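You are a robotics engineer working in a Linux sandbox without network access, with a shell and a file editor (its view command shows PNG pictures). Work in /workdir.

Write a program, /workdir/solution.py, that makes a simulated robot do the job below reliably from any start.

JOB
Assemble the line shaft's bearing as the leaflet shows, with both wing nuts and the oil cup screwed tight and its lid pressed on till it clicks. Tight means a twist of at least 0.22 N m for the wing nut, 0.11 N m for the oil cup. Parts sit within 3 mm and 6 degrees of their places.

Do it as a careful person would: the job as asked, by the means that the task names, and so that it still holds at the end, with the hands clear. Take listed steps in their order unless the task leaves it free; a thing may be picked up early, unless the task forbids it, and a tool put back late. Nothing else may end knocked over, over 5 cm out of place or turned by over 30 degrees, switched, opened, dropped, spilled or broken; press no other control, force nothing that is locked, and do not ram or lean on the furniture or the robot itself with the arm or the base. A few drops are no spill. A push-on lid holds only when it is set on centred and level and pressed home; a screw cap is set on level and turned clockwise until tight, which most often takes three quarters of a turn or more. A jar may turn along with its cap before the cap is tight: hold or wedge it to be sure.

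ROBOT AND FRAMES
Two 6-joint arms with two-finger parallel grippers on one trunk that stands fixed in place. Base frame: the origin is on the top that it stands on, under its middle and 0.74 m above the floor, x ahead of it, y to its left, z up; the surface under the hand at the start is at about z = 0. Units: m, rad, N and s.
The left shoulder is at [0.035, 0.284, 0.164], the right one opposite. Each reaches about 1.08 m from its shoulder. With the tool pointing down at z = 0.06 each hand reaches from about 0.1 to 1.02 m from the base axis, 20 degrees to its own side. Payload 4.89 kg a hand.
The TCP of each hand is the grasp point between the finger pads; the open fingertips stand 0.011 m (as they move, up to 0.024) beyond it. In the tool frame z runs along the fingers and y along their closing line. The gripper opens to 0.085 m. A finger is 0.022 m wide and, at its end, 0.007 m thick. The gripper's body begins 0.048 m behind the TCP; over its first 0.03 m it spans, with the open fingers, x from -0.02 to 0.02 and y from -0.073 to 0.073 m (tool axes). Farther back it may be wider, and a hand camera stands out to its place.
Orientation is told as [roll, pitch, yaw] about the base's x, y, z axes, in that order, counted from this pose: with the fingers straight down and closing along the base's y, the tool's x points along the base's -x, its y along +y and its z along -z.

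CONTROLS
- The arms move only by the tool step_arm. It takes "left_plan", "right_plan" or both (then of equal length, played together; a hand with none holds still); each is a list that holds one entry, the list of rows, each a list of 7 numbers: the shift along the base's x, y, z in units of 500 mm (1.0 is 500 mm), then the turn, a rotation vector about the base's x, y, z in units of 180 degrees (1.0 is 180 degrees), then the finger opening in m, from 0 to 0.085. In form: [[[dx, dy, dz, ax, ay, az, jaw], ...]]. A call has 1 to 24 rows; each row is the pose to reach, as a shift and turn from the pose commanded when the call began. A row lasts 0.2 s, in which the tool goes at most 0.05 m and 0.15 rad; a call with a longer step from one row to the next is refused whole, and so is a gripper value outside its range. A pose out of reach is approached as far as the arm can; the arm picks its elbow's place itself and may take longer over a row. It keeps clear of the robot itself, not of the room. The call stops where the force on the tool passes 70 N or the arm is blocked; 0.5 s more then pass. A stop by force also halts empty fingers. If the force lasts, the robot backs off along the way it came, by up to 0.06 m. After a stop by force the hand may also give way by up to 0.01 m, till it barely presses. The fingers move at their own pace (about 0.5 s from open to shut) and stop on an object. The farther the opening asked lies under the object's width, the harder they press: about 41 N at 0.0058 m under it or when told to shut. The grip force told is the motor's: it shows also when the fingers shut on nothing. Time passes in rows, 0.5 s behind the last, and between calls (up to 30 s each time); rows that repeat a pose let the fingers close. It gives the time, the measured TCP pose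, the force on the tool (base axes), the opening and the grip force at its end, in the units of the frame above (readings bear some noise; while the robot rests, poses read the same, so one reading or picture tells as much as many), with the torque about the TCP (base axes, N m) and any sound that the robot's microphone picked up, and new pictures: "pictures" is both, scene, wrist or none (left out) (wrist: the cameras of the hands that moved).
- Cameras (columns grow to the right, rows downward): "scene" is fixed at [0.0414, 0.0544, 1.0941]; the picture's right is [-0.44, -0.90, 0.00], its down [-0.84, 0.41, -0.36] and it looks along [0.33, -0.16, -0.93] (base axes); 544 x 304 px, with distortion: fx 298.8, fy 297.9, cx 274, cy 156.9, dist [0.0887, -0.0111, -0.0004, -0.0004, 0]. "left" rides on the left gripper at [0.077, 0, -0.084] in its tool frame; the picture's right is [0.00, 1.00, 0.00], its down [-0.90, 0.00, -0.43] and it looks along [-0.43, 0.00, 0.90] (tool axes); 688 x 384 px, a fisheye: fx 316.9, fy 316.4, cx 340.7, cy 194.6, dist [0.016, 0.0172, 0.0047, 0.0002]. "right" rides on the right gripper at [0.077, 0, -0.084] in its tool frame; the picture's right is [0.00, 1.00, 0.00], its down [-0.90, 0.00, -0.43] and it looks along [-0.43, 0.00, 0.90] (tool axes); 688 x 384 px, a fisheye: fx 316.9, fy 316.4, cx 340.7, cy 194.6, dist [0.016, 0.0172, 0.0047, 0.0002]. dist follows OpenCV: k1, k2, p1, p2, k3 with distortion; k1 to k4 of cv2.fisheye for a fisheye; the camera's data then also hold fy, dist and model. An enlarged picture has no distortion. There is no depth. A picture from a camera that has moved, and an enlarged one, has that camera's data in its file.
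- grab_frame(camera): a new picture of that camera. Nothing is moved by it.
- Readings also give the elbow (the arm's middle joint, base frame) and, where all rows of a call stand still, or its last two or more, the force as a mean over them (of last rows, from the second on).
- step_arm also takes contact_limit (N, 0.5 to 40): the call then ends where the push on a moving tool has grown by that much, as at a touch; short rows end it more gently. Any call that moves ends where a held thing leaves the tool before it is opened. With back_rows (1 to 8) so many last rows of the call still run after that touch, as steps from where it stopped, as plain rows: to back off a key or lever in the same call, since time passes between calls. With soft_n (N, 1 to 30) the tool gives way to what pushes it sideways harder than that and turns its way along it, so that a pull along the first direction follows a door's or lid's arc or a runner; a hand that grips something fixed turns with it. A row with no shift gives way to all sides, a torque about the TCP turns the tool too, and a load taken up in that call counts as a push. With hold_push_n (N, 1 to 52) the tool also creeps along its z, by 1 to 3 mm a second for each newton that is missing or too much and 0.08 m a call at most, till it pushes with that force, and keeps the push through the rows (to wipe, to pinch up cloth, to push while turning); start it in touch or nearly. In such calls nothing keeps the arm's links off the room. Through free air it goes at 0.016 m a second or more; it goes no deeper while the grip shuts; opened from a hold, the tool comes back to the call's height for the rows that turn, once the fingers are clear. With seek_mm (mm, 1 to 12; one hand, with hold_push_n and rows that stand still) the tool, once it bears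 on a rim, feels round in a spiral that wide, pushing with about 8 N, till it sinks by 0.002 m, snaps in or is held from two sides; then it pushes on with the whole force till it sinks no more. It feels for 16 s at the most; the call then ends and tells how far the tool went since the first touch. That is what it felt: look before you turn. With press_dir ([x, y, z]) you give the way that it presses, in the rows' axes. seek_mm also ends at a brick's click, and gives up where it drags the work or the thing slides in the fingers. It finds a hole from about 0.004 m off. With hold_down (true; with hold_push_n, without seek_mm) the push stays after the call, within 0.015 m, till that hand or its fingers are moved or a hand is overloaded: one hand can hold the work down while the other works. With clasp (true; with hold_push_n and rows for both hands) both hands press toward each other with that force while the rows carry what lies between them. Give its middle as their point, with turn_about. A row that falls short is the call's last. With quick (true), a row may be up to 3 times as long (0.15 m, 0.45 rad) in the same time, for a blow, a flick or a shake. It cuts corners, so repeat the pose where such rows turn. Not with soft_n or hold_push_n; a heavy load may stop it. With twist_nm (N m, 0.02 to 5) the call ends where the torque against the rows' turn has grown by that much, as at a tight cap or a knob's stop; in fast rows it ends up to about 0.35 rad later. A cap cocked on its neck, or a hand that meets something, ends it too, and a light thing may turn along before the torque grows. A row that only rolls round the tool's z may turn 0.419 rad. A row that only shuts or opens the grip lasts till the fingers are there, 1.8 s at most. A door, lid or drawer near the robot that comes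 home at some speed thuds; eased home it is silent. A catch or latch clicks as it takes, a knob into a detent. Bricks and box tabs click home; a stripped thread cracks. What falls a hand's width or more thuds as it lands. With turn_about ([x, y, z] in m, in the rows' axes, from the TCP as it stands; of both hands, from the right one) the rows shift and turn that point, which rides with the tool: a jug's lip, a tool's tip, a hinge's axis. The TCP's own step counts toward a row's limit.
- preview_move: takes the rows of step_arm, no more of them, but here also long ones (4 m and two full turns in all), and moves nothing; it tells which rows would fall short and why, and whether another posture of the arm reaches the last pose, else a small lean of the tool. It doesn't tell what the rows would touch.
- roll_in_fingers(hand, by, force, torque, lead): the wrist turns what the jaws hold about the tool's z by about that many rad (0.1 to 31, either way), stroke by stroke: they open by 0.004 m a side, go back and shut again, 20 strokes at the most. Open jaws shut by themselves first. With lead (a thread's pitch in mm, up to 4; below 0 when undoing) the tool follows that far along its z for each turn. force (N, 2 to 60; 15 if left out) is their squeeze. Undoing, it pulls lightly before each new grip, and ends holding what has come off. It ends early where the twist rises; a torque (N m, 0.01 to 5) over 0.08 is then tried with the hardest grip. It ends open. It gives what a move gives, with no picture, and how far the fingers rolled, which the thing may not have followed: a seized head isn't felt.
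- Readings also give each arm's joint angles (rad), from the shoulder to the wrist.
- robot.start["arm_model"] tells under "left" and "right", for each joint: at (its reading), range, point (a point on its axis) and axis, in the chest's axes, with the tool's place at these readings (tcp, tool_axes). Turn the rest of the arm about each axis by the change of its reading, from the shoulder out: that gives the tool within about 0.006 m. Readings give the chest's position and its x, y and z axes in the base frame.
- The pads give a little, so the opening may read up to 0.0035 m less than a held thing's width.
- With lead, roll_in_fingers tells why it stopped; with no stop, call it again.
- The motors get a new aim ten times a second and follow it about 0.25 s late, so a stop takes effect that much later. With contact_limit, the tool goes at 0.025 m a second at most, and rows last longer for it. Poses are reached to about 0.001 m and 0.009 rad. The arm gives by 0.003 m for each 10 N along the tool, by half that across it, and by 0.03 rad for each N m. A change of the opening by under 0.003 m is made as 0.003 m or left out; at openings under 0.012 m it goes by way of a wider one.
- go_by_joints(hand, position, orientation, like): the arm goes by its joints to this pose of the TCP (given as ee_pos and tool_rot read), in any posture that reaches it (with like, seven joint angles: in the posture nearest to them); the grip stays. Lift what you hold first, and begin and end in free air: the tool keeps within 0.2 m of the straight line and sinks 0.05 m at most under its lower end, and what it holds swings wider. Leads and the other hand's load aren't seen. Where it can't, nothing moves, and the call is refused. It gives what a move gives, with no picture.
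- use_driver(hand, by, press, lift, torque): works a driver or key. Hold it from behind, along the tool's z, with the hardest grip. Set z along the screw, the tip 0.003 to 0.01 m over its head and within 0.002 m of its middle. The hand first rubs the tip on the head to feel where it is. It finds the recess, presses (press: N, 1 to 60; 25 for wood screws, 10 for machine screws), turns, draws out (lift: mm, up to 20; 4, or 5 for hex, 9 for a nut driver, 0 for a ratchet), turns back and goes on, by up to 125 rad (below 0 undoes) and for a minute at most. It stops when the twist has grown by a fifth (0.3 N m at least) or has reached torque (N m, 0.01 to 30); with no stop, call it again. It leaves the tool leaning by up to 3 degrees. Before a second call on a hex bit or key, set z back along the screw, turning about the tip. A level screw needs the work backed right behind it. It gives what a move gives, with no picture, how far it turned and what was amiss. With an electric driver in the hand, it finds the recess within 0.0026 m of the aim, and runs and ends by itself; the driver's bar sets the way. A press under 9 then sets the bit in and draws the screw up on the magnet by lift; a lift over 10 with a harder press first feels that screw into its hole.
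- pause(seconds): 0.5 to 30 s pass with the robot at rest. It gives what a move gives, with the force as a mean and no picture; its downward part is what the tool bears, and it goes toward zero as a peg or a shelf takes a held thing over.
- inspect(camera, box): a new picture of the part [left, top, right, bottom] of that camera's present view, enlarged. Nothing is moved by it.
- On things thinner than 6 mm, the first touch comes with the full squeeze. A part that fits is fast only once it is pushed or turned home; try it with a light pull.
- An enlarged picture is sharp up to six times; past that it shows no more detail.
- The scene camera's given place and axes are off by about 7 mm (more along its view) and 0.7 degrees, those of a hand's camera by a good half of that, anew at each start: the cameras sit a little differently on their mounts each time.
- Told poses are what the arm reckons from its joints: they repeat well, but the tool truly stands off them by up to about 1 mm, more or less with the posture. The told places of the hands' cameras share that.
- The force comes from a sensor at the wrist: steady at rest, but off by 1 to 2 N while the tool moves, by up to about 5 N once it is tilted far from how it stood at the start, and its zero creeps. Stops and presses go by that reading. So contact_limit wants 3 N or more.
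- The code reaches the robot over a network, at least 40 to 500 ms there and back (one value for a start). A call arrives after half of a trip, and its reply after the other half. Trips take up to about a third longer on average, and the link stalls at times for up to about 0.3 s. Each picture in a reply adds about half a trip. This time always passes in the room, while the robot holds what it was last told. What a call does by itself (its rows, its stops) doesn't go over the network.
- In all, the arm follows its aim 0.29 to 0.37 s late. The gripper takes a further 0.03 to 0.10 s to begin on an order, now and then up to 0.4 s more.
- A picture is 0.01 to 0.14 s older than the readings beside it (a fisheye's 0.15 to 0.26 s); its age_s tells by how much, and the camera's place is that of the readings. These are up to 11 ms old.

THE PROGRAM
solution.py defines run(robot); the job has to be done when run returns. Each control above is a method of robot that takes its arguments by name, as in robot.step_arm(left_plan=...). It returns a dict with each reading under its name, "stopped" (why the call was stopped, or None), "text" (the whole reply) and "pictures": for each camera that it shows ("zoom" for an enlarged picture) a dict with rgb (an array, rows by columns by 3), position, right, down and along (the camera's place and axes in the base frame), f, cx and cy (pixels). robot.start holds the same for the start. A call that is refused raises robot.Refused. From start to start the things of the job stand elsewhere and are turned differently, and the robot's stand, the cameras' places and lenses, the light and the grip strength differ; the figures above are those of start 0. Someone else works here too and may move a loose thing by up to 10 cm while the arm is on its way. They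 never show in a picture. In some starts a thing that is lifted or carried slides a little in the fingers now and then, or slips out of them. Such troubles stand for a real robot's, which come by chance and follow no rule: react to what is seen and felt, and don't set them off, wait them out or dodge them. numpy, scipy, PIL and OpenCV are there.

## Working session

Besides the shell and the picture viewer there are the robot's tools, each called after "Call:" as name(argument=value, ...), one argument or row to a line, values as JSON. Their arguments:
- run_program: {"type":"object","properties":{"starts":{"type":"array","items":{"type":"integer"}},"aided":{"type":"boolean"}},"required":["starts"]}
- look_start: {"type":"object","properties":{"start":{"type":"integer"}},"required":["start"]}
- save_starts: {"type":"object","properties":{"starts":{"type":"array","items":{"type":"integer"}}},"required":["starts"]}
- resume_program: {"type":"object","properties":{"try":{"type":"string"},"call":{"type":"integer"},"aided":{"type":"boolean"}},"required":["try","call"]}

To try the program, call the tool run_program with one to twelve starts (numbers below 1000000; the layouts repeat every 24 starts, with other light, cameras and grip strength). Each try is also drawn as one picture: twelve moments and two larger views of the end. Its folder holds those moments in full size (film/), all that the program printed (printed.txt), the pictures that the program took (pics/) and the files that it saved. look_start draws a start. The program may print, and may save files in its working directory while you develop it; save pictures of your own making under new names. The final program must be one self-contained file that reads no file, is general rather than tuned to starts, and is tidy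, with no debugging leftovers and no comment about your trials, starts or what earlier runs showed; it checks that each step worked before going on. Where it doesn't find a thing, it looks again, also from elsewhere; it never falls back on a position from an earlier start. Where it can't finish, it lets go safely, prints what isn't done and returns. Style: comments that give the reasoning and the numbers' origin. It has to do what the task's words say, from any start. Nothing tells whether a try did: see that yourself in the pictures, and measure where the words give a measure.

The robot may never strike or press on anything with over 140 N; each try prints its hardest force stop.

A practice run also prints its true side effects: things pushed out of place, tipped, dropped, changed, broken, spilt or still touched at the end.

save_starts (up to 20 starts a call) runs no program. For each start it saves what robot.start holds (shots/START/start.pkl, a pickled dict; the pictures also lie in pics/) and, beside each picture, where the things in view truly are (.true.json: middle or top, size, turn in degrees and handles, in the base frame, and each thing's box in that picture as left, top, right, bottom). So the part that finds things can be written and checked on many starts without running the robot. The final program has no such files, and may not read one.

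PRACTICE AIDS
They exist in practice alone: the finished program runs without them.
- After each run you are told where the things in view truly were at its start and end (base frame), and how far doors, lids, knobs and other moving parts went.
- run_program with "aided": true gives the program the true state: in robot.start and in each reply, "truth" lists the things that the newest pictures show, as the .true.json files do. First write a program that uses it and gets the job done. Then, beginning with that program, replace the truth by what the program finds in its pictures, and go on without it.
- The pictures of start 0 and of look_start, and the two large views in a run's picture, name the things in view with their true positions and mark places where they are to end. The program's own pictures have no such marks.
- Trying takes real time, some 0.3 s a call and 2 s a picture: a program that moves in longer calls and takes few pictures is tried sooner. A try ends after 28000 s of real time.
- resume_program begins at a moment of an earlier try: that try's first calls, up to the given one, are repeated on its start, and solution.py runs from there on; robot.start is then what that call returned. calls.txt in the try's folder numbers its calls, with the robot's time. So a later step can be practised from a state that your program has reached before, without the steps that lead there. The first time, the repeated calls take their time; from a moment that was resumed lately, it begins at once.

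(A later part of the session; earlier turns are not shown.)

```bash
cd /workdir; cat > solution.py <<'E'
import numpy as np, cv2, pickle
from scipy.spatial.transform import Rotation as Rot
R0=np.diag([-1.,1.,-1.])
def rot_of(rpy): return Rot.from_euler('xyz',rpy).as_matrix()@R0
class Arm:
    def __init__(s,robot,name):
        s.r=robot; s.n=name; s.p=np.array(robot.start[name+'_ee_pos']); s.R=rot_of(robot.start[name+'_tool_rot']); s.jaw=0.085
    def go(s,p,R=None,jaw=None,**kw):
        R=s.R if R is None else R
        if jaw is not None: s.jaw=jaw
        d=np.array(p)-s.p; w=Rot.from_matrix(R@s.R.T).as_rotvec()
        n=int(max(1,np.ceil(np.linalg.norm(d)/0.045),np.ceil(np.linalg.norm(w)/0.14)))
        k=0
        while k<n:
            m=min(24,n-k)
            rows=[[*(d*(i+1)/n/0.5),*(w*(i+1)/n/np.pi),s.jaw] for i in range(m)]
            out=s.r.step_arm(**{s.n+'_plan':[[list(map(float,x)) for x in rows]]},**kw); k+=m
        s.p=np.array(p,float); s.R=R
        return out
def run(robot):
    L=Arm(robot,'left'); Rr=Arm(robot,'right')
    print(robot.start.get('truth'))
    L.go([0.45,0.2,0.36])
    o=L.go([0.42,0.021,0.2],rot_of([0,-0.3,0])); print(o['text'])
    o=robot.grab_frame(camera='left'); print(o['text']); print({k:v for k,v in o['pictures']['left'].items() if k!='rgb'})
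    for box in ([100,0,350,190],[330,0,580,190],[100,130,350,320],[330,130,580,320]):
        o=robot.inspect(camera='left',box=box); print(o['text']); print({k:(v if k!='rgb' else v.shape) for k,v in o['pictures']['zoom'].items()})
    o=L.go([0.33,0.05,0.2],rot_of([0,0.43,0])); print(o['text'])
    o=robot.grab_frame(camera='left')
    o=robot.inspect(camera='left',box=[200,40,480,340])
    o=L.go([0.33,0.29,0.2],rot_of([0,0.43,0])); print(o['text'])
    o=robot.grab_frame(camera='left')
    o=robot.inspect(camera='left',box=[140,20,540,340])
    Rr.go([0.45,-0.3,0.33])
    o=Rr.go([0.3,-0.27,0.2],rot_of([0,0.43,0])); print(o['text'])
    o=robot.grab_frame(camera='right')
    o=robot.inspect(camera='right',box=[140,20,540,340])
E
```

```text
(no output)
```

Call:
run_program(
  starts=[0],
  aided=true,
)

```text
start 0: the program ran to its end; ended at 12 s after 17 calls; force stops 0; side effects: none; picture: runs/004_start0/film.png
truly, at the start (base frame, m): bearing pedestal middle [0.287, 0.049, 0.05], turned -165.0 degrees; half brass middle [0.205, 0.323, 0.013], turned 172.0 degrees; half brass middle [0.362, 0.288, 0.023], turned 81.0 degrees; collared shaft middle [0.342, 0.15, 0.019], turned 103.0 degrees; boxwood spacer middle [0.42, 0.197, 0.013], turned 55.0 degrees; boxwood spacer middle [0.431, 0.323, 0.016], turned -121.0 degrees; iron yoke middle [0.321, -0.396, 0.026], turned -178.0 degrees; wing nut middle [0.318, -0.195, 0.017], turned 79.0 degrees; wing nut middle [0.209, -0.2, 0.007], turned -112.0 degrees; oil cup middle [0.211, -0.274, 0.014], turned 154.0 degrees; oil cup lid middle [0.317, -0.251, 0.022], turned 163.0 degrees; bearing leaflet middle [0.569, 0.021, 0.133], turned -92.0 degrees; left bearing board middle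 [0.327, 0.291, 0.015], turned -99.0 degrees; new carrot seed tin middle [0.42, -0.73, 0.141], turned -74.0 degrees; right bearing board middle [0.334, -0.272, 0.01], turned -88.0 degrees
truly, at the end (base frame, m): bearing pedestal middle [0.287, 0.049, 0.05], turned -165.0 degrees; half brass middle [0.205, 0.323, 0.013], turned 172.0 degrees; half brass middle [0.362, 0.288, 0.023], turned 81.0 degrees; collared shaft middle [0.342, 0.15, 0.019], turned 103.0 degrees; boxwood spacer middle [0.42, 0.197, 0.013], turned 55.0 degrees; boxwood spacer middle [0.431, 0.323, 0.016], turned -121.0 degrees; iron yoke middle [0.321, -0.396, 0.026], turned -178.0 degrees; wing nut middle [0.318, -0.195, 0.017], turned 79.0 degrees; wing nut middle [0.209, -0.2, 0.007], turned -112.0 degrees; oil cup middle [0.211, -0.274, 0.014], turned 154.0 degrees; oil cup lid middle [0.317, -0.251, 0.022], turned 163.0 degrees; left bearing board middle [0.327, 0.291, 0.015], turned -99.0 degrees; right bearing board middle [0.334, -0.272, 0.01], turned -88.0 degrees; bearing leaflet middle [0.569, 0.021, 0.133], turned -92.0 degrees
own': array([0.7339, 0.0013, 0.6793]), 'along': array([ 0.6793, -0.0008, -0.7339]), 'f': 678.7, 'cx': 24.1, 'cy': 255.5, 'age_s': 0.233, 'rgb': (688, 688, 3)}
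t: 5.9
left_ee_pos: [0.3301, 0.0498, 0.1998]
left_tool_rot: [0.002, 0.424, 0.0]
left_contact_force: [0.4, 0.9, 0.7]
left_torque: [-0.1, 0.0, 0.08]
left_gripper_width: 0.0853
left_grip_force: 0.1
left_joint angles: [0.527, 0.101, 0.0, 1.808, 1.536, 1.363, 0.489]
left_elbow: [0.0939, 0.3919, 0.5871]
right_ee_pos: [0.6134, -0.3932, 0.3323]
right_tool_rot: [-0.002, 0.0, 0.0]
right_contact_force: [-0.2, -0.1, 0.4]
right_torque: [0.01, -0.03, 0.01]
right_gripper_width: 0.0853
right_grip_force: 0.1
right_joint angles: [-0.195, 0.108, 0.0, 1.494, 1.602, 1.573, -0.195]
right_elbow: [0.106, -0.422, 0.587]
left joints allow a turn about the tool's z of: [3.491, -2.443]
chest position: [-0.0001, 0.0002, 0.1642]
chest axes: [[1.0, 0.0, 0.0], [0.0, 1.0, 0.0], [0.0, 0.0, 1.0]]
t: 8.2
left_ee_pos: [0.3294, 0.2894, 0.1997]
left_tool_rot: [-0.007, 0.427, -0.002]
left_contact_force: [-0.1, 0.2, 0.7]
left_torque: [0.0, -0.08, 0.03]
left_gripper_width: 0.0853
left_grip_force: 0.1
left_joint angles: [-0.014, -0.23, 0.0, 2.103, 1.443, 1.569, -0.014]
left_elbow: [-0.037, 0.4119, 0.5782]
right_ee_pos: [0.6135, -0.3931, 0.3324]
right_tool_rot: [-0.002, 0.0, 0.0]
right_contact_force: [-0.1, -0.1, 0.1]
right_torque: [0.01, -0.02, 0.0]
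right_gripper_width: 0.0853
right_grip_force: 0.0
right_joint angles: [-0.195, 0.108, 0.0, 1.494, 1.602, 1.573, -0.195]
right_elbow: [0.106, -0.422, 0.587]
left joints allow a turn about the tool's z of: [2.967, -2.967]
chest position: [-0.0001, 0.0002, 0.1642]
chest axes: [[1.0, 0.0001, 0.0], [-0.0001, 1.0, 0.0], [0.0, 0.0, 1.0]]
t: 12.0
left_ee_pos: [0.3298, 0.2903, 0.1998]
left_tool_rot: [-0.002, 0.427, -0.002]
left_contact_force: [0.2, -0.4, 0.8]
left_torque: [0.07, -0.05, 0.01]
left_gripper_width: 0.0853
left_grip_force: 0.1
left_joint angles: [-0.012, -0.23, 0.0, 2.101, 1.445, 1.574, -0.012]
left_elbow: [-0.0369, 0.4119, 0.5778]
right_ee_pos: [0.3002, -0.2697, 0.2005]
right_tool_rot: [0.0, 0.431, 0.0]
right_contact_force: [0.5, 0.2, 1.3]
right_torque: [0.0, -0.01, 0.0]
right_gripper_width: 0.0853
right_grip_force: 0.0
right_joint angles: [0.047, -0.284, 0.0, 2.14, 1.424, 1.552, 0.042]
right_elbow: [-0.0589, -0.419, 0.5719]
right joints allow a turn about the tool's z of: [2.967, -2.967]
chest position: [-0.0001, 0.0002, 0.1642]
chest axes: [[1.0, 0.0, 0.0], [0.0, 1.0, 0.0], [0.0, 0.0, 1.0]]
```

```bash
cd /workdir/runs/004_start0; ls . pics film; cat calls.txt; head -c 5000 printed.txt
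```

```text
.:
calls.txt
film
film.png
pics
printed.txt
solution.py

film:
00_0s.png
01_0s.png
02_6s.png
03_6s.png
04_6s.png
05_6s.png
06_12s.png
07_12s.png
08_12s.png
09_12s.png
10_12s.png
11_12s.png

pics:
000_left.json
000_left.png
000_right.json
000_right.png
000_scene.json
000_scene.png
003_left.json
003_left.png
004_zoom.json
004_zoom.png
005_zoom.json
005_zoom.png
006_zoom.json
006_zoom.png
007_zoom.json
007_zoom.png
010_left.json
010_left.png
011_zoom.json
011_zoom.png
013_left.json
013_left.png
014_zoom.json
014_zoom.png
018_right.json
018_right.png
019_zoom.json
019_zoom.png
1 1.1 s step_arm
2 3.1 s step_arm
3 3.2 s grab_frame
4 3.4 s inspect
5 3.5 s inspect
6 3.7 s inspect
7 3.9 s inspect
8 5.9 s step_arm
9 6.0 s grab_frame
10 6.2 s inspect
11 8.2 s step_arm
12 8.3 s grab_frame
13 8.5 s inspect
14 10.3 s step_arm
15 12.0 s step_arm
16 12.1 s grab_frame
17 12.3 s inspect
[{'name': 'bearing pedestal', 'centre': [0.287, 0.049, 0.05], 'size': [0.24, 0.13, 0.1], 'yaw': -165.0, 'tilt': 0, 'foot_top_z': [0.0, 0.1]}, {'name': 'half brass', 'centre': [0.205, 0.323, 0.013], 'size': [0.05, 0.052, 0.025], 'yaw': 172.0, 'tilt': 0, 'foot_top_z': [0.0, 0.025]}, {'name': 'half brass', 'centre': [0.362, 0.288, 0.023], 'size': [0.05, 0.052, 0.025], 'yaw': 81.0, 'tilt': 180, 'foot_top_z': [0.01, 0.035]}, {'name': 'collared shaft', 'centre': [0.342, 0.15, 0.019], 'size': [0.036, 0.11, 0.036], 'yaw': 103.0, 'tilt': 155, 'foot_top_z': [-0.007, 0.044]}, {'name': 'boxwood spacer', 'centre': [0.42, 0.197, 0.013], 'size': [0.024, 0.024, 0.012], 'yaw': 55.0, 'tilt': 43, 'foot_top_z': [-0.003, 0.029]}, {'name': 'boxwood spacer', 'centre': [0.431, 0.323, 0.016], 'size': [0.024, 0.024, 0.012], 'yaw': -121.0, 'tilt': 0, 'foot_top_z': [0.01, 0.022]}, {'name': 'iron yoke', 'centre': [0.321,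 -0.396, 0.026], 'size': [0.15, 0.04, 0.039], 'yaw': -178.0, 'tilt': 22, 'foot_top_z': [0.0, 0.051]}, {'name': 'wing nut', 'centre': [0.318, -0.195, 0.017], 'size': [0.044, 0.018, 0.025], 'yaw': 79.0, 'tilt': 112, 'foot_top_z': [0.004, 0.03]}, {'name': 'wing nut', 'centre': [0.209, -0.2, 0.007], 'size': [0.044, 0.018, 0.025], 'yaw': -112.0, 'tilt': 112, 'foot_top_z': [-0.006, 0.02]}, {'name': 'oil cup', 'centre': [0.211, -0.274, 0.014], 'size': [0.03, 0.03, 0.038], 'yaw': 154.0, 'tilt': 58, 'foot_top_z': [-0.013, 0.042]}, {'name': 'oil cup lid', 'centre': [0.317, -0.251, 0.022], 'size': [0.032, 0.032, 0.023], 'yaw': 163.0, 'tilt': 0, 'foot_top_z': [0.01, 0.033]}, {'name': 'bearing leaflet', 'centre': [0.569, 0.021, 0.133], 'size': [0.42, 0.193, 0.265], 'yaw': -92.0, 'tilt': 0, 'foot_top_z': [0.0, 0.265]}, {'name': 'left bearing board', 'centre': [0.327, 0.291, 0.015], 'size': [0.22, 0.2, 0.029], 'yaw': -99.0, 'tilt': 0, 'foot_top_z': [0.0, 0.029]}, {'name': 'new carrot seed tin', 'centre': [0.42, -0.73, 0.141], 'size': [0.046, 0.044, 0.041], 'yaw': -74.0, 'tilt': 0, 'foot_top_z': [0.12, 0.161]}, {'name': 'right bearing board', 'centre': [0.334, -0.272, 0.01], 'size': [0.22, 0.2, 0.019], 'yaw': -88.0, 'tilt': 0, 'foot_top_z': [0.0, 0.019]}]
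t: 3.1
left_ee_pos: [0.4199, 0.0209, 0.2003]
left_tool_rot: [0.002, -0.302, 0.0]
left_contact_force: [1.4, 0.4, -0.2]
left_torque: [-0.1, 0.18, -0.05]
left_gripper_width: 0.0853
left_grip_force: 0.1
left_joint angles: [0.67, 0.068, 0.0, 1.981, 2.286, 1.758, 0.649]
left_elbow: [0.078, 0.397, 0.5879]
right_ee_pos: [0.6134, -0.3932, 0.3323]
right_tool_rot: [-0.002, 0.0, 0.0]
right_contact_force: [-0.2, 0.0, 0.1]
right_torque: [0.01, -0.02, 0.0]
right_gripper_width: 0.0853
right_grip_force: 0.1
right_joint angles: [-0.195, 0.108, 0.0, 1.494, 1.602, 1.573, -0.195]
right_elbow: [0.106, -0.422, 0.587]
left joints allow a turn about the tool's z of: [3.665, -2.269]
chest position: [-0.0001, 0.0002, 0.1642]
chest axes: [[1.0, 0.0, 0.0], [0.0, 1.0, 0.0], [0.0, 0.0, 1.0]]
taken
{'position': array([0.3214, 0.0216, 0.2579]), 'right': array([-8.e-04,  1.e+00,  4.e-04]), 'down': array([7.343e-01, 3.000e-04, 6.789e-01]), 'along': array([ 0.6789,  0.0008, -0.7343]), 'f': 316.9, 'cx': 340.7, 'cy': 194.6, 'fy': 316.4, 'dist': array([0.016 , 0.0172, 0.0047, 0.0002]), 'model': 'fisheye', 'age_s': 0.23}
1.95 times; it has an f, cx and cy of its own
{'position': array([0.3214, 0.0217, 0.2578]), 'right': array([-5.e-04,  1.e+00, -7.e-04]), 'down': array([0.734 , 0.0009, 0.6792]), 'along': array([ 6.792e-01, -2.000e-04, -7.340e-01]), 'f': 617.7, 'cx': 667.1, 'cy': 618.6, 'age_s': 0.234, 'rgb': (688, 688, 3)}
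1.96 times; it has an f, cx and cy of its own
{'position': array([0.3214, 0.0218, 0.2578]), 'right': array([-4.0e-04,  1.0e+00, -1.2e-03]), 'down': array([0.734 , 0.0011, 0.6792]), 'along': array([ 6.792e-01, -6.000e-04, -7.340e-01]), 'f': 620.2, 'cx': 23.7, 'cy': 619.0, 'age_s': 0.248, 'rgb': (688, 688, 3)}
2.13 times; it has an f, cx and cy of its own
{'position': array([0.3214, 0.0218, 0.2578]), 'right': array([-4.0e-04,  1.0e+00, -1.4e-03]), 'down': array([0.734 , 0.0013, 0.6793]), 'along': array([ 0.6793, -0.0008, -0.734 ]), 'f': 676.3, 'cx': 667.0, 'cy': 255.5, 'age_s': 0.229, 'rgb': (688, 688, 3)}
2.14 times; it has an f, cx and cy of its own
{'position': array([0.3214, 0.0218, 0.2578]), 'right': array([-4.0e-04,  1.0e+00, -1.5e-03]), 'down': array([0.7339, 0.0013, 0.6793]), 'along': array([ 0.6793, -0.0008, -0.7339]), 'f': 678.7, 'cx': 24.1, 'cy': 255.5, 'age_s': 0.233, 'rgb': (688, 688, 3)}
t: 5.9
left_ee_pos: [0.3301, 0.0498, 0.1998]
left_tool_rot: [0.002, 0.424, 0.0]
left_contact_force: [0.4, 0.9, 0.7]
left_torque: [-0.1, 0.0, 0.08]
left_gripper_width: 0.0853
left_grip_force: 0.1
left_joint angles: [0.527, 0.101, 0.0, 1.808, 1.536, 1.363, 0.489]
left_elbow: [0.0939, 0.3919, 0.5871]
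right_ee_pos: [0.6134, -0.3932, 0.3323]
right_tool_rot: [-0.002, 0.0, 0.0]
right_contact_force: [-0.2, -0.1, 0.4]
right_torque: [0.01, -0.03, 0.01]
right_gripper_width: 0.0853
right_grip_force: 0.1
right_joint angles
```

```bash
cd /workdir; python3 -c "
import cv2,numpy as np
P='runs/004_start0/pics/'
r=lambda n:cv2.imread(P+n+'.png')
a=np.vstack([np.hstack([r('004_zoom'),r('005_zoom')]),np.hstack([r('006_zoom'),r('007_zoom')])])
cv2.imwrite('tmp/v.png',a[::-1,::-1])
cv2.imwrite('tmp/w.png',np.hstack([r('011_zoom'),r('014_zoom'),r('019_zoom')]))
"
```

```text
(no output)
```

View /workdir/tmp/v.png

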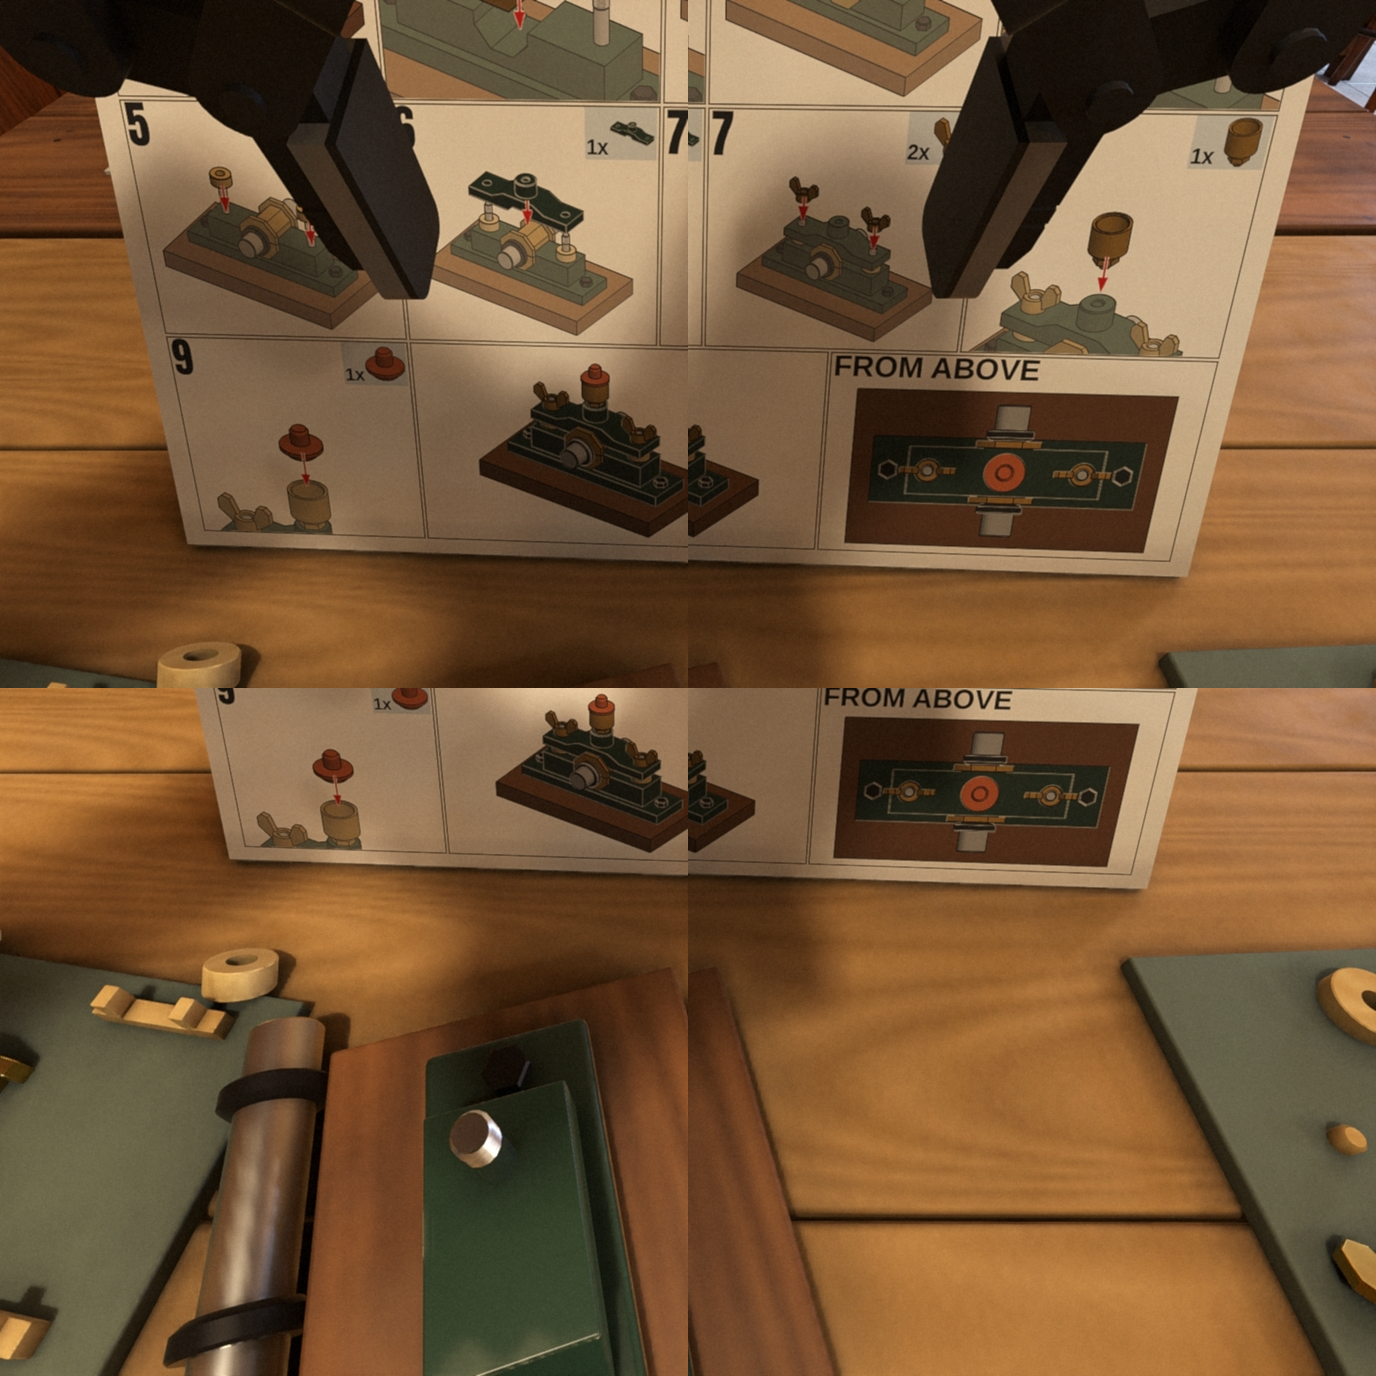

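View /workdir/tmp/w.png

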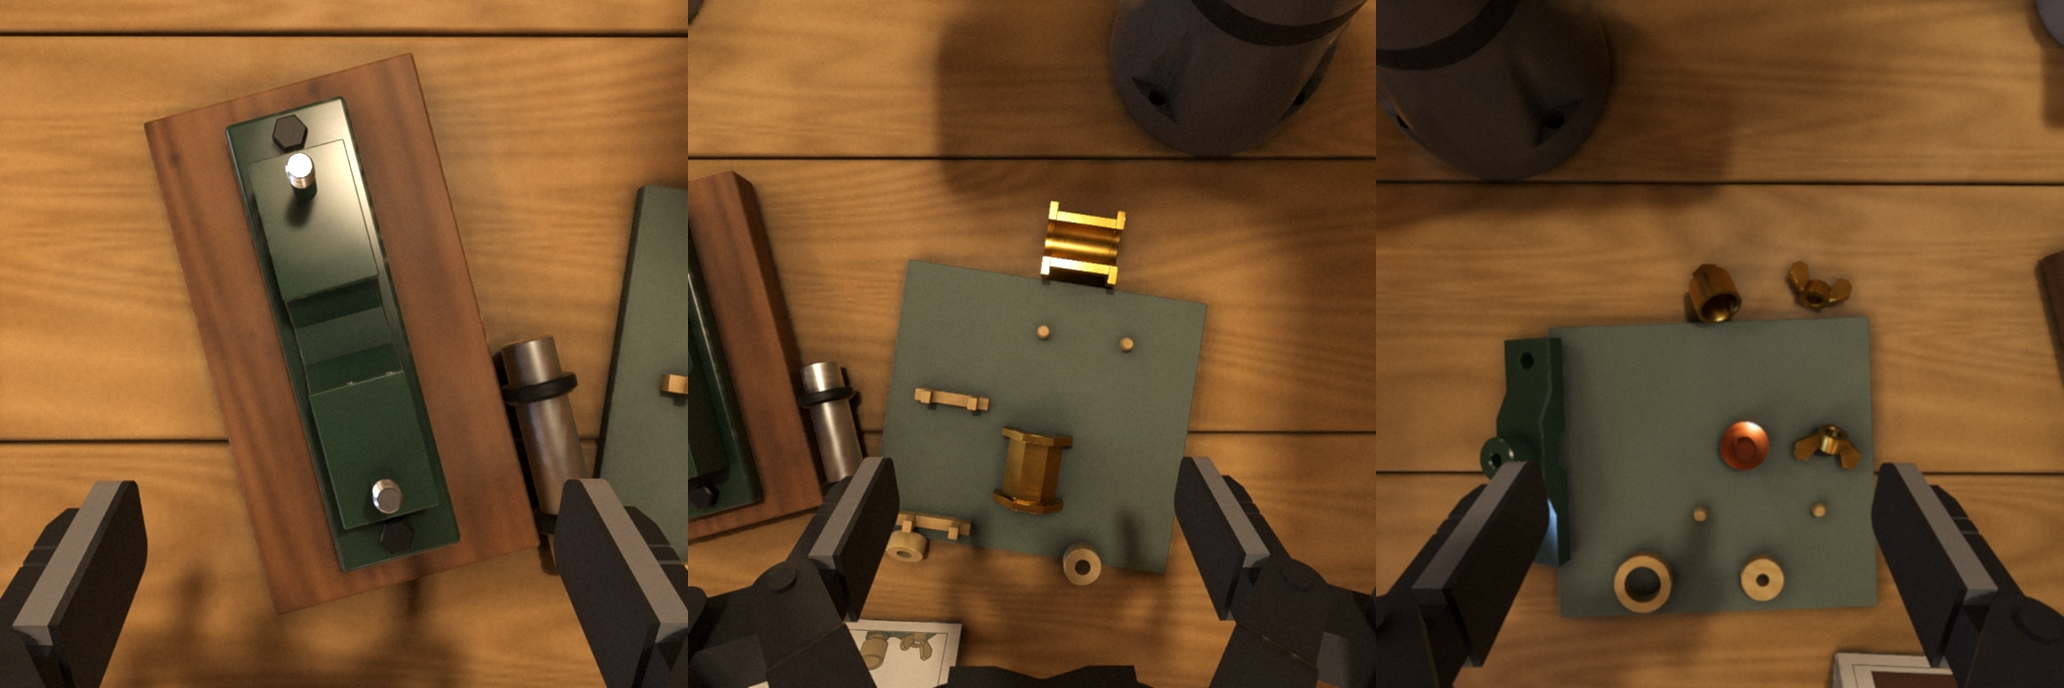

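```bash
cd /workdir; cat > lib0.py <<'E'
import numpy as np, cv2, pickle
from scipy.spatial.transform import Rotation as Rot
R0=np.diag([-1.,1.,-1.])
def rot_of(rpy): return Rot.from_euler('xyz',rpy).as_matrix()@R0
CAMP=np.array([0.077,0,-0.084]); CAMA=np.array([-0.43,0,0.903])
def project(c,P):
    P=np.atleast_2d(P)-c['position']; x=P@c['right']; y=P@c['down']; z=P@c['along']
    if c.get('model')=='fisheye':
        r=np.hypot(x,y)+1e-12; t=np.arctan2(r,z); k=c['dist']; td=t*(1+k[0]*t**2+k[1]*t**4+k[2]*t**6+k[3]*t**8)
        return np.stack([c['f']*td*x/r+c['cx'],c['fy']*td*y/r+c['cy']],1)
    return np.stack([c['f']*x/z+c['cx'],c['f']*y/z+c['cy']],1)
class Arm:
    def __init__(s,robot,name):
        s.r=robot; s.n=name; s.p=np.array(robot.start[name+'_ee_pos']); s.R=rot_of(robot.start[name+'_tool_rot']); s.jaw=0.085
    def go(s,p,R=None,jaw=None,**kw):
        R=s.R if R is None else R
        if jaw is not None: s.jaw=jaw
        d=np.array(p)-s.p; w=Rot.from_matrix(R@s.R.T).as_rotvec()
        n=int(max(1,np.ceil(np.linalg.norm(d)/0.045),np.ceil(np.linalg.norm(w)/0.14)))
        k=0
        while k<n:
            m=min(24,n-k)
            rows=[[*(d*(i+1)/n/0.5),*(w*(i+1)/n/np.pi),s.jaw] for i in range(m)]
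            out=s.r.step_arm(**{s.n+'_plan':[[list(map(float,x)) for x in rows]]},**kw); k+=m
        s.p=np.array(p,float); s.R=R
        return out
    def look(s,P,rpy,dist,half,up=0.0):
        R=rot_of(rpy)
        a=Rot.from_rotvec([0,-up,0]).as_matrix()@CAMA
        cam=np.array(P)-dist*R@a
        o=s.go(cam-R@CAMP,R)
        if o['stopped']: print(o['text'])
        s.r.pause(seconds=0.8)
        c=s.r.grab_frame(camera=s.n)['pictures'][s.n]
        u,v=project(c,P)[0]; h=half/dist*317
        o=s.r.inspect(camera=s.n,box=[int(max(0,u-h)),int(max(0,v-h)),int(min(688,u+h)),int(min(384,v+h))])
        print(o['text'])
E
cat lib0.py > solution.py; cat >> solution.py <<'E'
def run(robot):
    L=Arm(robot,'left'); Rr=Arm(robot,'right')
    L.go([0.45,0.2,0.36])
    L.go([0.36,0.1,0.33],rot_of([0,-0.6,0]))
    for y in (0.11,-0.07):
        L.look([0.6,y,0.19],[0,-0.7,0],0.33,0.11,0.1)
    L.go([0.33,0.05,0.3],rot_of([0,0,0]))
    for rpy in ([0,0.43,0],[0,-0.2,0],[0,-0.4,-1.3],[0,-0.9,-1.3]):
        L.look([0.287,0.049,0.05],rpy,0.28,0.13)
    L.go([0.33,0.2,0.25],rot_of([0,0,0]))
    for P,h in (([0.205,0.323,0.013],0.04),([0.362,0.288,0.023],0.04),([0.431,0.323,0.016],0.035),([0.342,0.15,0.019],0.07)):
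        for rpy in ([0,0.43,0],[0,0.0,-1.57],[0,-0.5,-0.8]):
            L.look(P,rpy,0.2,h)
        L.go(L.p+[0,0,0.08],rot_of([0,0,0]))
    L.go([0.33,0.3,0.25],rot_of([0,0,0]))
    Rr.go([0.45,-0.3,0.33])
    Rr.go([0.3,-0.3,0.25])
    for P,h in (([0.321,-0.396,0.026],0.085),([0.318,-0.195,0.017],0.035),([0.211,-0.274,0.014],0.035),([0.317,-0.251,0.022],0.035),([0.39,-0.28,0.016],0.06)):
        for rpy in ([0,0.43,0],[0,0.0,1.57],[0,-0.5,0.8]):
            Rr.look(P,rpy,0.2,h)
        Rr.go(Rr.p+[0,0,0.08],rot_of([0,0,0]))
E
```

```text
(no output)
```

Call:
run_program(
  starts=[0],
  aided=true,
)

```text
start 0: the program ran to its end; ended at 161 s after 148 calls; force stops 0; side effects: none; picture: runs/005_start0/film.png
truly, at the start (base frame, m): bearing pedestal middle [0.287, 0.049, 0.05], turned -165.0 degrees; half brass middle [0.205, 0.323, 0.013], turned 172.0 degrees; half brass middle [0.362, 0.288, 0.023], turned 81.0 degrees; collared shaft middle [0.342, 0.15, 0.019], turned 103.0 degrees; boxwood spacer middle [0.42, 0.197, 0.013], turned 55.0 degrees; boxwood spacer middle [0.431, 0.323, 0.016], turned -121.0 degrees; iron yoke middle [0.321, -0.396, 0.026], turned -178.0 degrees; wing nut middle [0.318, -0.195, 0.017], turned 79.0 degrees; wing nut middle [0.209, -0.2, 0.007], turned -112.0 degrees; oil cup middle [0.211, -0.274, 0.014], turned 154.0 degrees; oil cup lid middle [0.317, -0.251, 0.022], turned 163.0 degrees; bearing leaflet middle [0.569, 0.021, 0.133], turned -92.0 degrees; left bearing board middle [0.327, 0.291, 0.015], turned -99.0 degrees; new carrot seed tin middle [0.42, -0.73, 0.141], turned -74.0 degrees; right bearing board middle [0.334, -0.272, 0.01], turned -88.0 degrees
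truly, at the end (base frame, m): bearing pedestal middle [0.287, 0.049, 0.05], turned -165.0 degrees; half brass middle [0.205, 0.323, 0.013], turned 172.0 degrees; half brass middle [0.362, 0.288, 0.023], turned 81.0 degrees; collared shaft middle [0.342, 0.15, 0.019], turned 103.0 degrees; boxwood spacer middle [0.42, 0.197, 0.013], turned 55.0 degrees; boxwood spacer middle [0.431, 0.323, 0.016], turned -121.0 degrees; iron yoke middle [0.321, -0.396, 0.026], turned -178.0 degrees; wing nut middle [0.318, -0.195, 0.017], turned 79.0 degrees; wing nut middle [0.209, -0.2, 0.007], turned -112.0 degrees; oil cup middle [0.211, -0.274, 0.014], turned 154.0 degrees; oil cup lid middle [0.317, -0.251, 0.022], turned 163.0 degrees; right bearing board middle [0.334, -0.272, 0.01], turned -88.0 degrees; left bearing board middle [0.327, 0.291, 0.015], turned -99.0 degrees; bearing leaflet middle [0.575, -0.04, 0.133], turned -90.0 degrees
truly, parts that move: cabbage seed drawer slides from 0 (shut) to 195 (open) mm: 0 at the start, 0 to 0 on the way, 0 at the end
n f, cx and cy of its own
5.93 times; it has an f, cx and cy of its own
6.04 times; it has an f, cx and cy of its own
6.07 times; it has an f, cx and cy of its own
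t: 133.7
left_ee_pos: [0.3478, 0.2595, 0.2999]
left_tool_rot: [-0.319, 0.486, -0.855]
left_contact_force: [-0.5, 0.7, 0.8]
left_torque: [-0.09, -0.15, 0.07]
left_gripper_width: 0.0853
left_grip_force: 0.2
left_joint angles: [0.136, -0.087, 0.0, 1.737, 1.075, 1.627, -0.623]
left_elbow: [0.022, 0.4181, 0.5871]
right_ee_pos: [0.3773, -0.2237, 0.1364]
right_tool_rot: [0.749, 0.581, 1.058]
right_contact_force: [-0.7, 0.5, 2.0]
right_torque: [-0.02, -0.31, 0.07]
right_gripper_width: 0.0853
right_grip_force: 0.0
right_joint angles: [0.127, 0.319, 0.0, 1.799, 1.21, 1.485, -0.738]
right_elbow: [0.192, -0.3959, 0.568]
right joints allow a turn about the tool's z of: [3.665, -2.269]
the right wrist leant on something, up to 20 N
chest position: [-0.0001, 0.0002, 0.1642]
chest axes: [[1.0, 0.0001, 0.0001], [-0.0001, 1.0, 0.0], [-0.0001, 0.0, 1.0]]
hardest press of base, trunk or arm so far: 40 N
stops so far: 2
stopped in row 5 (right hand): the arm was blocked (hand on something outside); the commanded pose is now the measured one
5.69 times; it has an f, cx and cy of its own
5.96 times; it has an f, cx and cy of its own
6.04 times; it has an f, cx and cy of its own
t: 148.0
left_ee_pos: [0.3479, 0.2599, 0.2998]
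left_tool_rot: [-0.319, 0.487, -0.855]
left_contact_force: [0.0, 1.5, 0.6]
left_torque: [-0.17, -0.09, 0.12]
left_gripper_width: 0.0853
left_grip_force: 0.0
left_joint angles: [0.134, -0.087, 0.0, 1.737, 1.075, 1.628, -0.625]
left_elbow: [0.022, 0.4181, 0.5871]
right_ee_pos: [0.4383, -0.2549, 0.1457]
right_tool_rot: [0.67, 0.539, 1.014]
right_contact_force: [-0.6, 0.6, 1.6]
right_torque: [-0.04, -0.24, 0.07]
right_gripper_width: 0.0853
right_grip_force: 0.1
right_joint angles: [0.061, 0.361, 0.0, 1.682, 1.211, 1.539, -0.775]
right_elbow: [0.2098, -0.404, 0.5611]
right joints allow a turn about the tool's z of: [3.84, -2.269]
the right wrist leant on something, up to 75 N
chest position: [0.0, 0.0002, 0.1642]
chest axes: [[1.0, 0.0001, 0.0], [-0.0001, 1.0, 0.0], [0.0, 0.0, 1.0]]
hardest press of base, trunk or arm so far: 59 N
stops so far: 3
stopped in row 4 (right hand): the arm was blocked (hand on something outside); the commanded pose is now the measured one
3.14 times; it has an f, cx and cy of its own
3.35 times; it has an f, cx and cy of its own
3.35 times; it has an f, cx and cy of its own
```

```bash
cd /workdir; grep -n -E "stopped|leant|times" runs/005_start0/printed.txt | cut -c1-120 | head -50; python3 -c "
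import cv2,numpy as np,glob
f=sorted(glob.glob('runs/005_start0/pics/*zoom.png')); print(len(f))
im=[cv2.imread(x) for x in f]
cv2.imwrite('tmp/v.png',np.hstack([i[::-1,::-1] for i in im[:2]]))
cv2.imwrite('tmp/w.png',np.vstack([np.hstack(im[2:4]),np.hstack(im[4:6])]))
s=[cv2.resize(i,(400,400),interpolation=cv2.INTER_AREA) for i in im]
cv2.imwrite('tmp/x.png',np.hstack([np.vstack(s[6+3*k:9+3*k]) for k in range(4)]))
cv2.imwrite('tmp/y.png',np.hstack([np.vstack(s[18+3*k:21+3*k]) for k in range(5)]))
"
```

```text
1:2.96 times; it has an f, cx and cy of its own
2:2.96 times; it has an f, cx and cy of its own
3:2.02 times; it has an f, cx and cy of its own
4:2.01 times; it has an f, cx and cy of its own
5:2.02 times; it has an f, cx and cy of its own
6:2.01 times; it has an f, cx and cy of its own
7:5.17 times; it has an f, cx and cy of its own
8:5.25 times; it has an f, cx and cy of its own
9:5.25 times; it has an f, cx and cy of its own
28:the left wrist leant on something, up to 26 N
32:stopped in row 6 (left hand): the arm was blocked (hand on something outside); the commanded pose is now the measured
33:4.67 times; it has an f, cx and cy of its own
34:5.17 times; it has an f, cx and cy of its own
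35:5.24 times; it has an f, cx and cy of its own
36:5.39 times; it has an f, cx and cy of its own
37:5.96 times; it has an f, cx and cy of its own
38:6.01 times; it has an f, cx and cy of its own
39:2.49 times; it has an f, cx and cy of its own
40:2.76 times; it has an f, cx and cy of its own
41:2.81 times; it has an f, cx and cy of its own
42:2.26 times; it has an f, cx and cy of its own
43:2.25 times; it has an f, cx and cy of its own
44:2.25 times; it has an f, cx and cy of its own
45:5.93 times; it has an f, cx and cy of its own
46:6.04 times; it has an f, cx and cy of its own
47:6.05 times; it has an f, cx and cy of its own
48:5.93 times; it has an f, cx and cy of its own
49:6.04 times; it has an f, cx and cy of its own
50:6.07 times; it has an f, cx and cy of its own
69:the right wrist leant on something, up to 20 N
74:stopped in row 5 (right hand): the arm was blocked (hand on something outside); the commanded pose is now the measure
75:5.69 times; it has an f, cx and cy of its own
76:5.96 times; it has an f, cx and cy of its own
77:6.04 times; it has an f, cx and cy of its own
96:the right wrist leant on something, up to 75 N
101:stopped in row 4 (right hand): the arm was blocked (hand on something outside); the commanded pose is now the measur
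102:3.14 times; it has an f, cx and cy of its own
103:3.35 times; it has an f, cx and cy of its own
104:3.35 times; it has an f, cx and cy of its own
33
```

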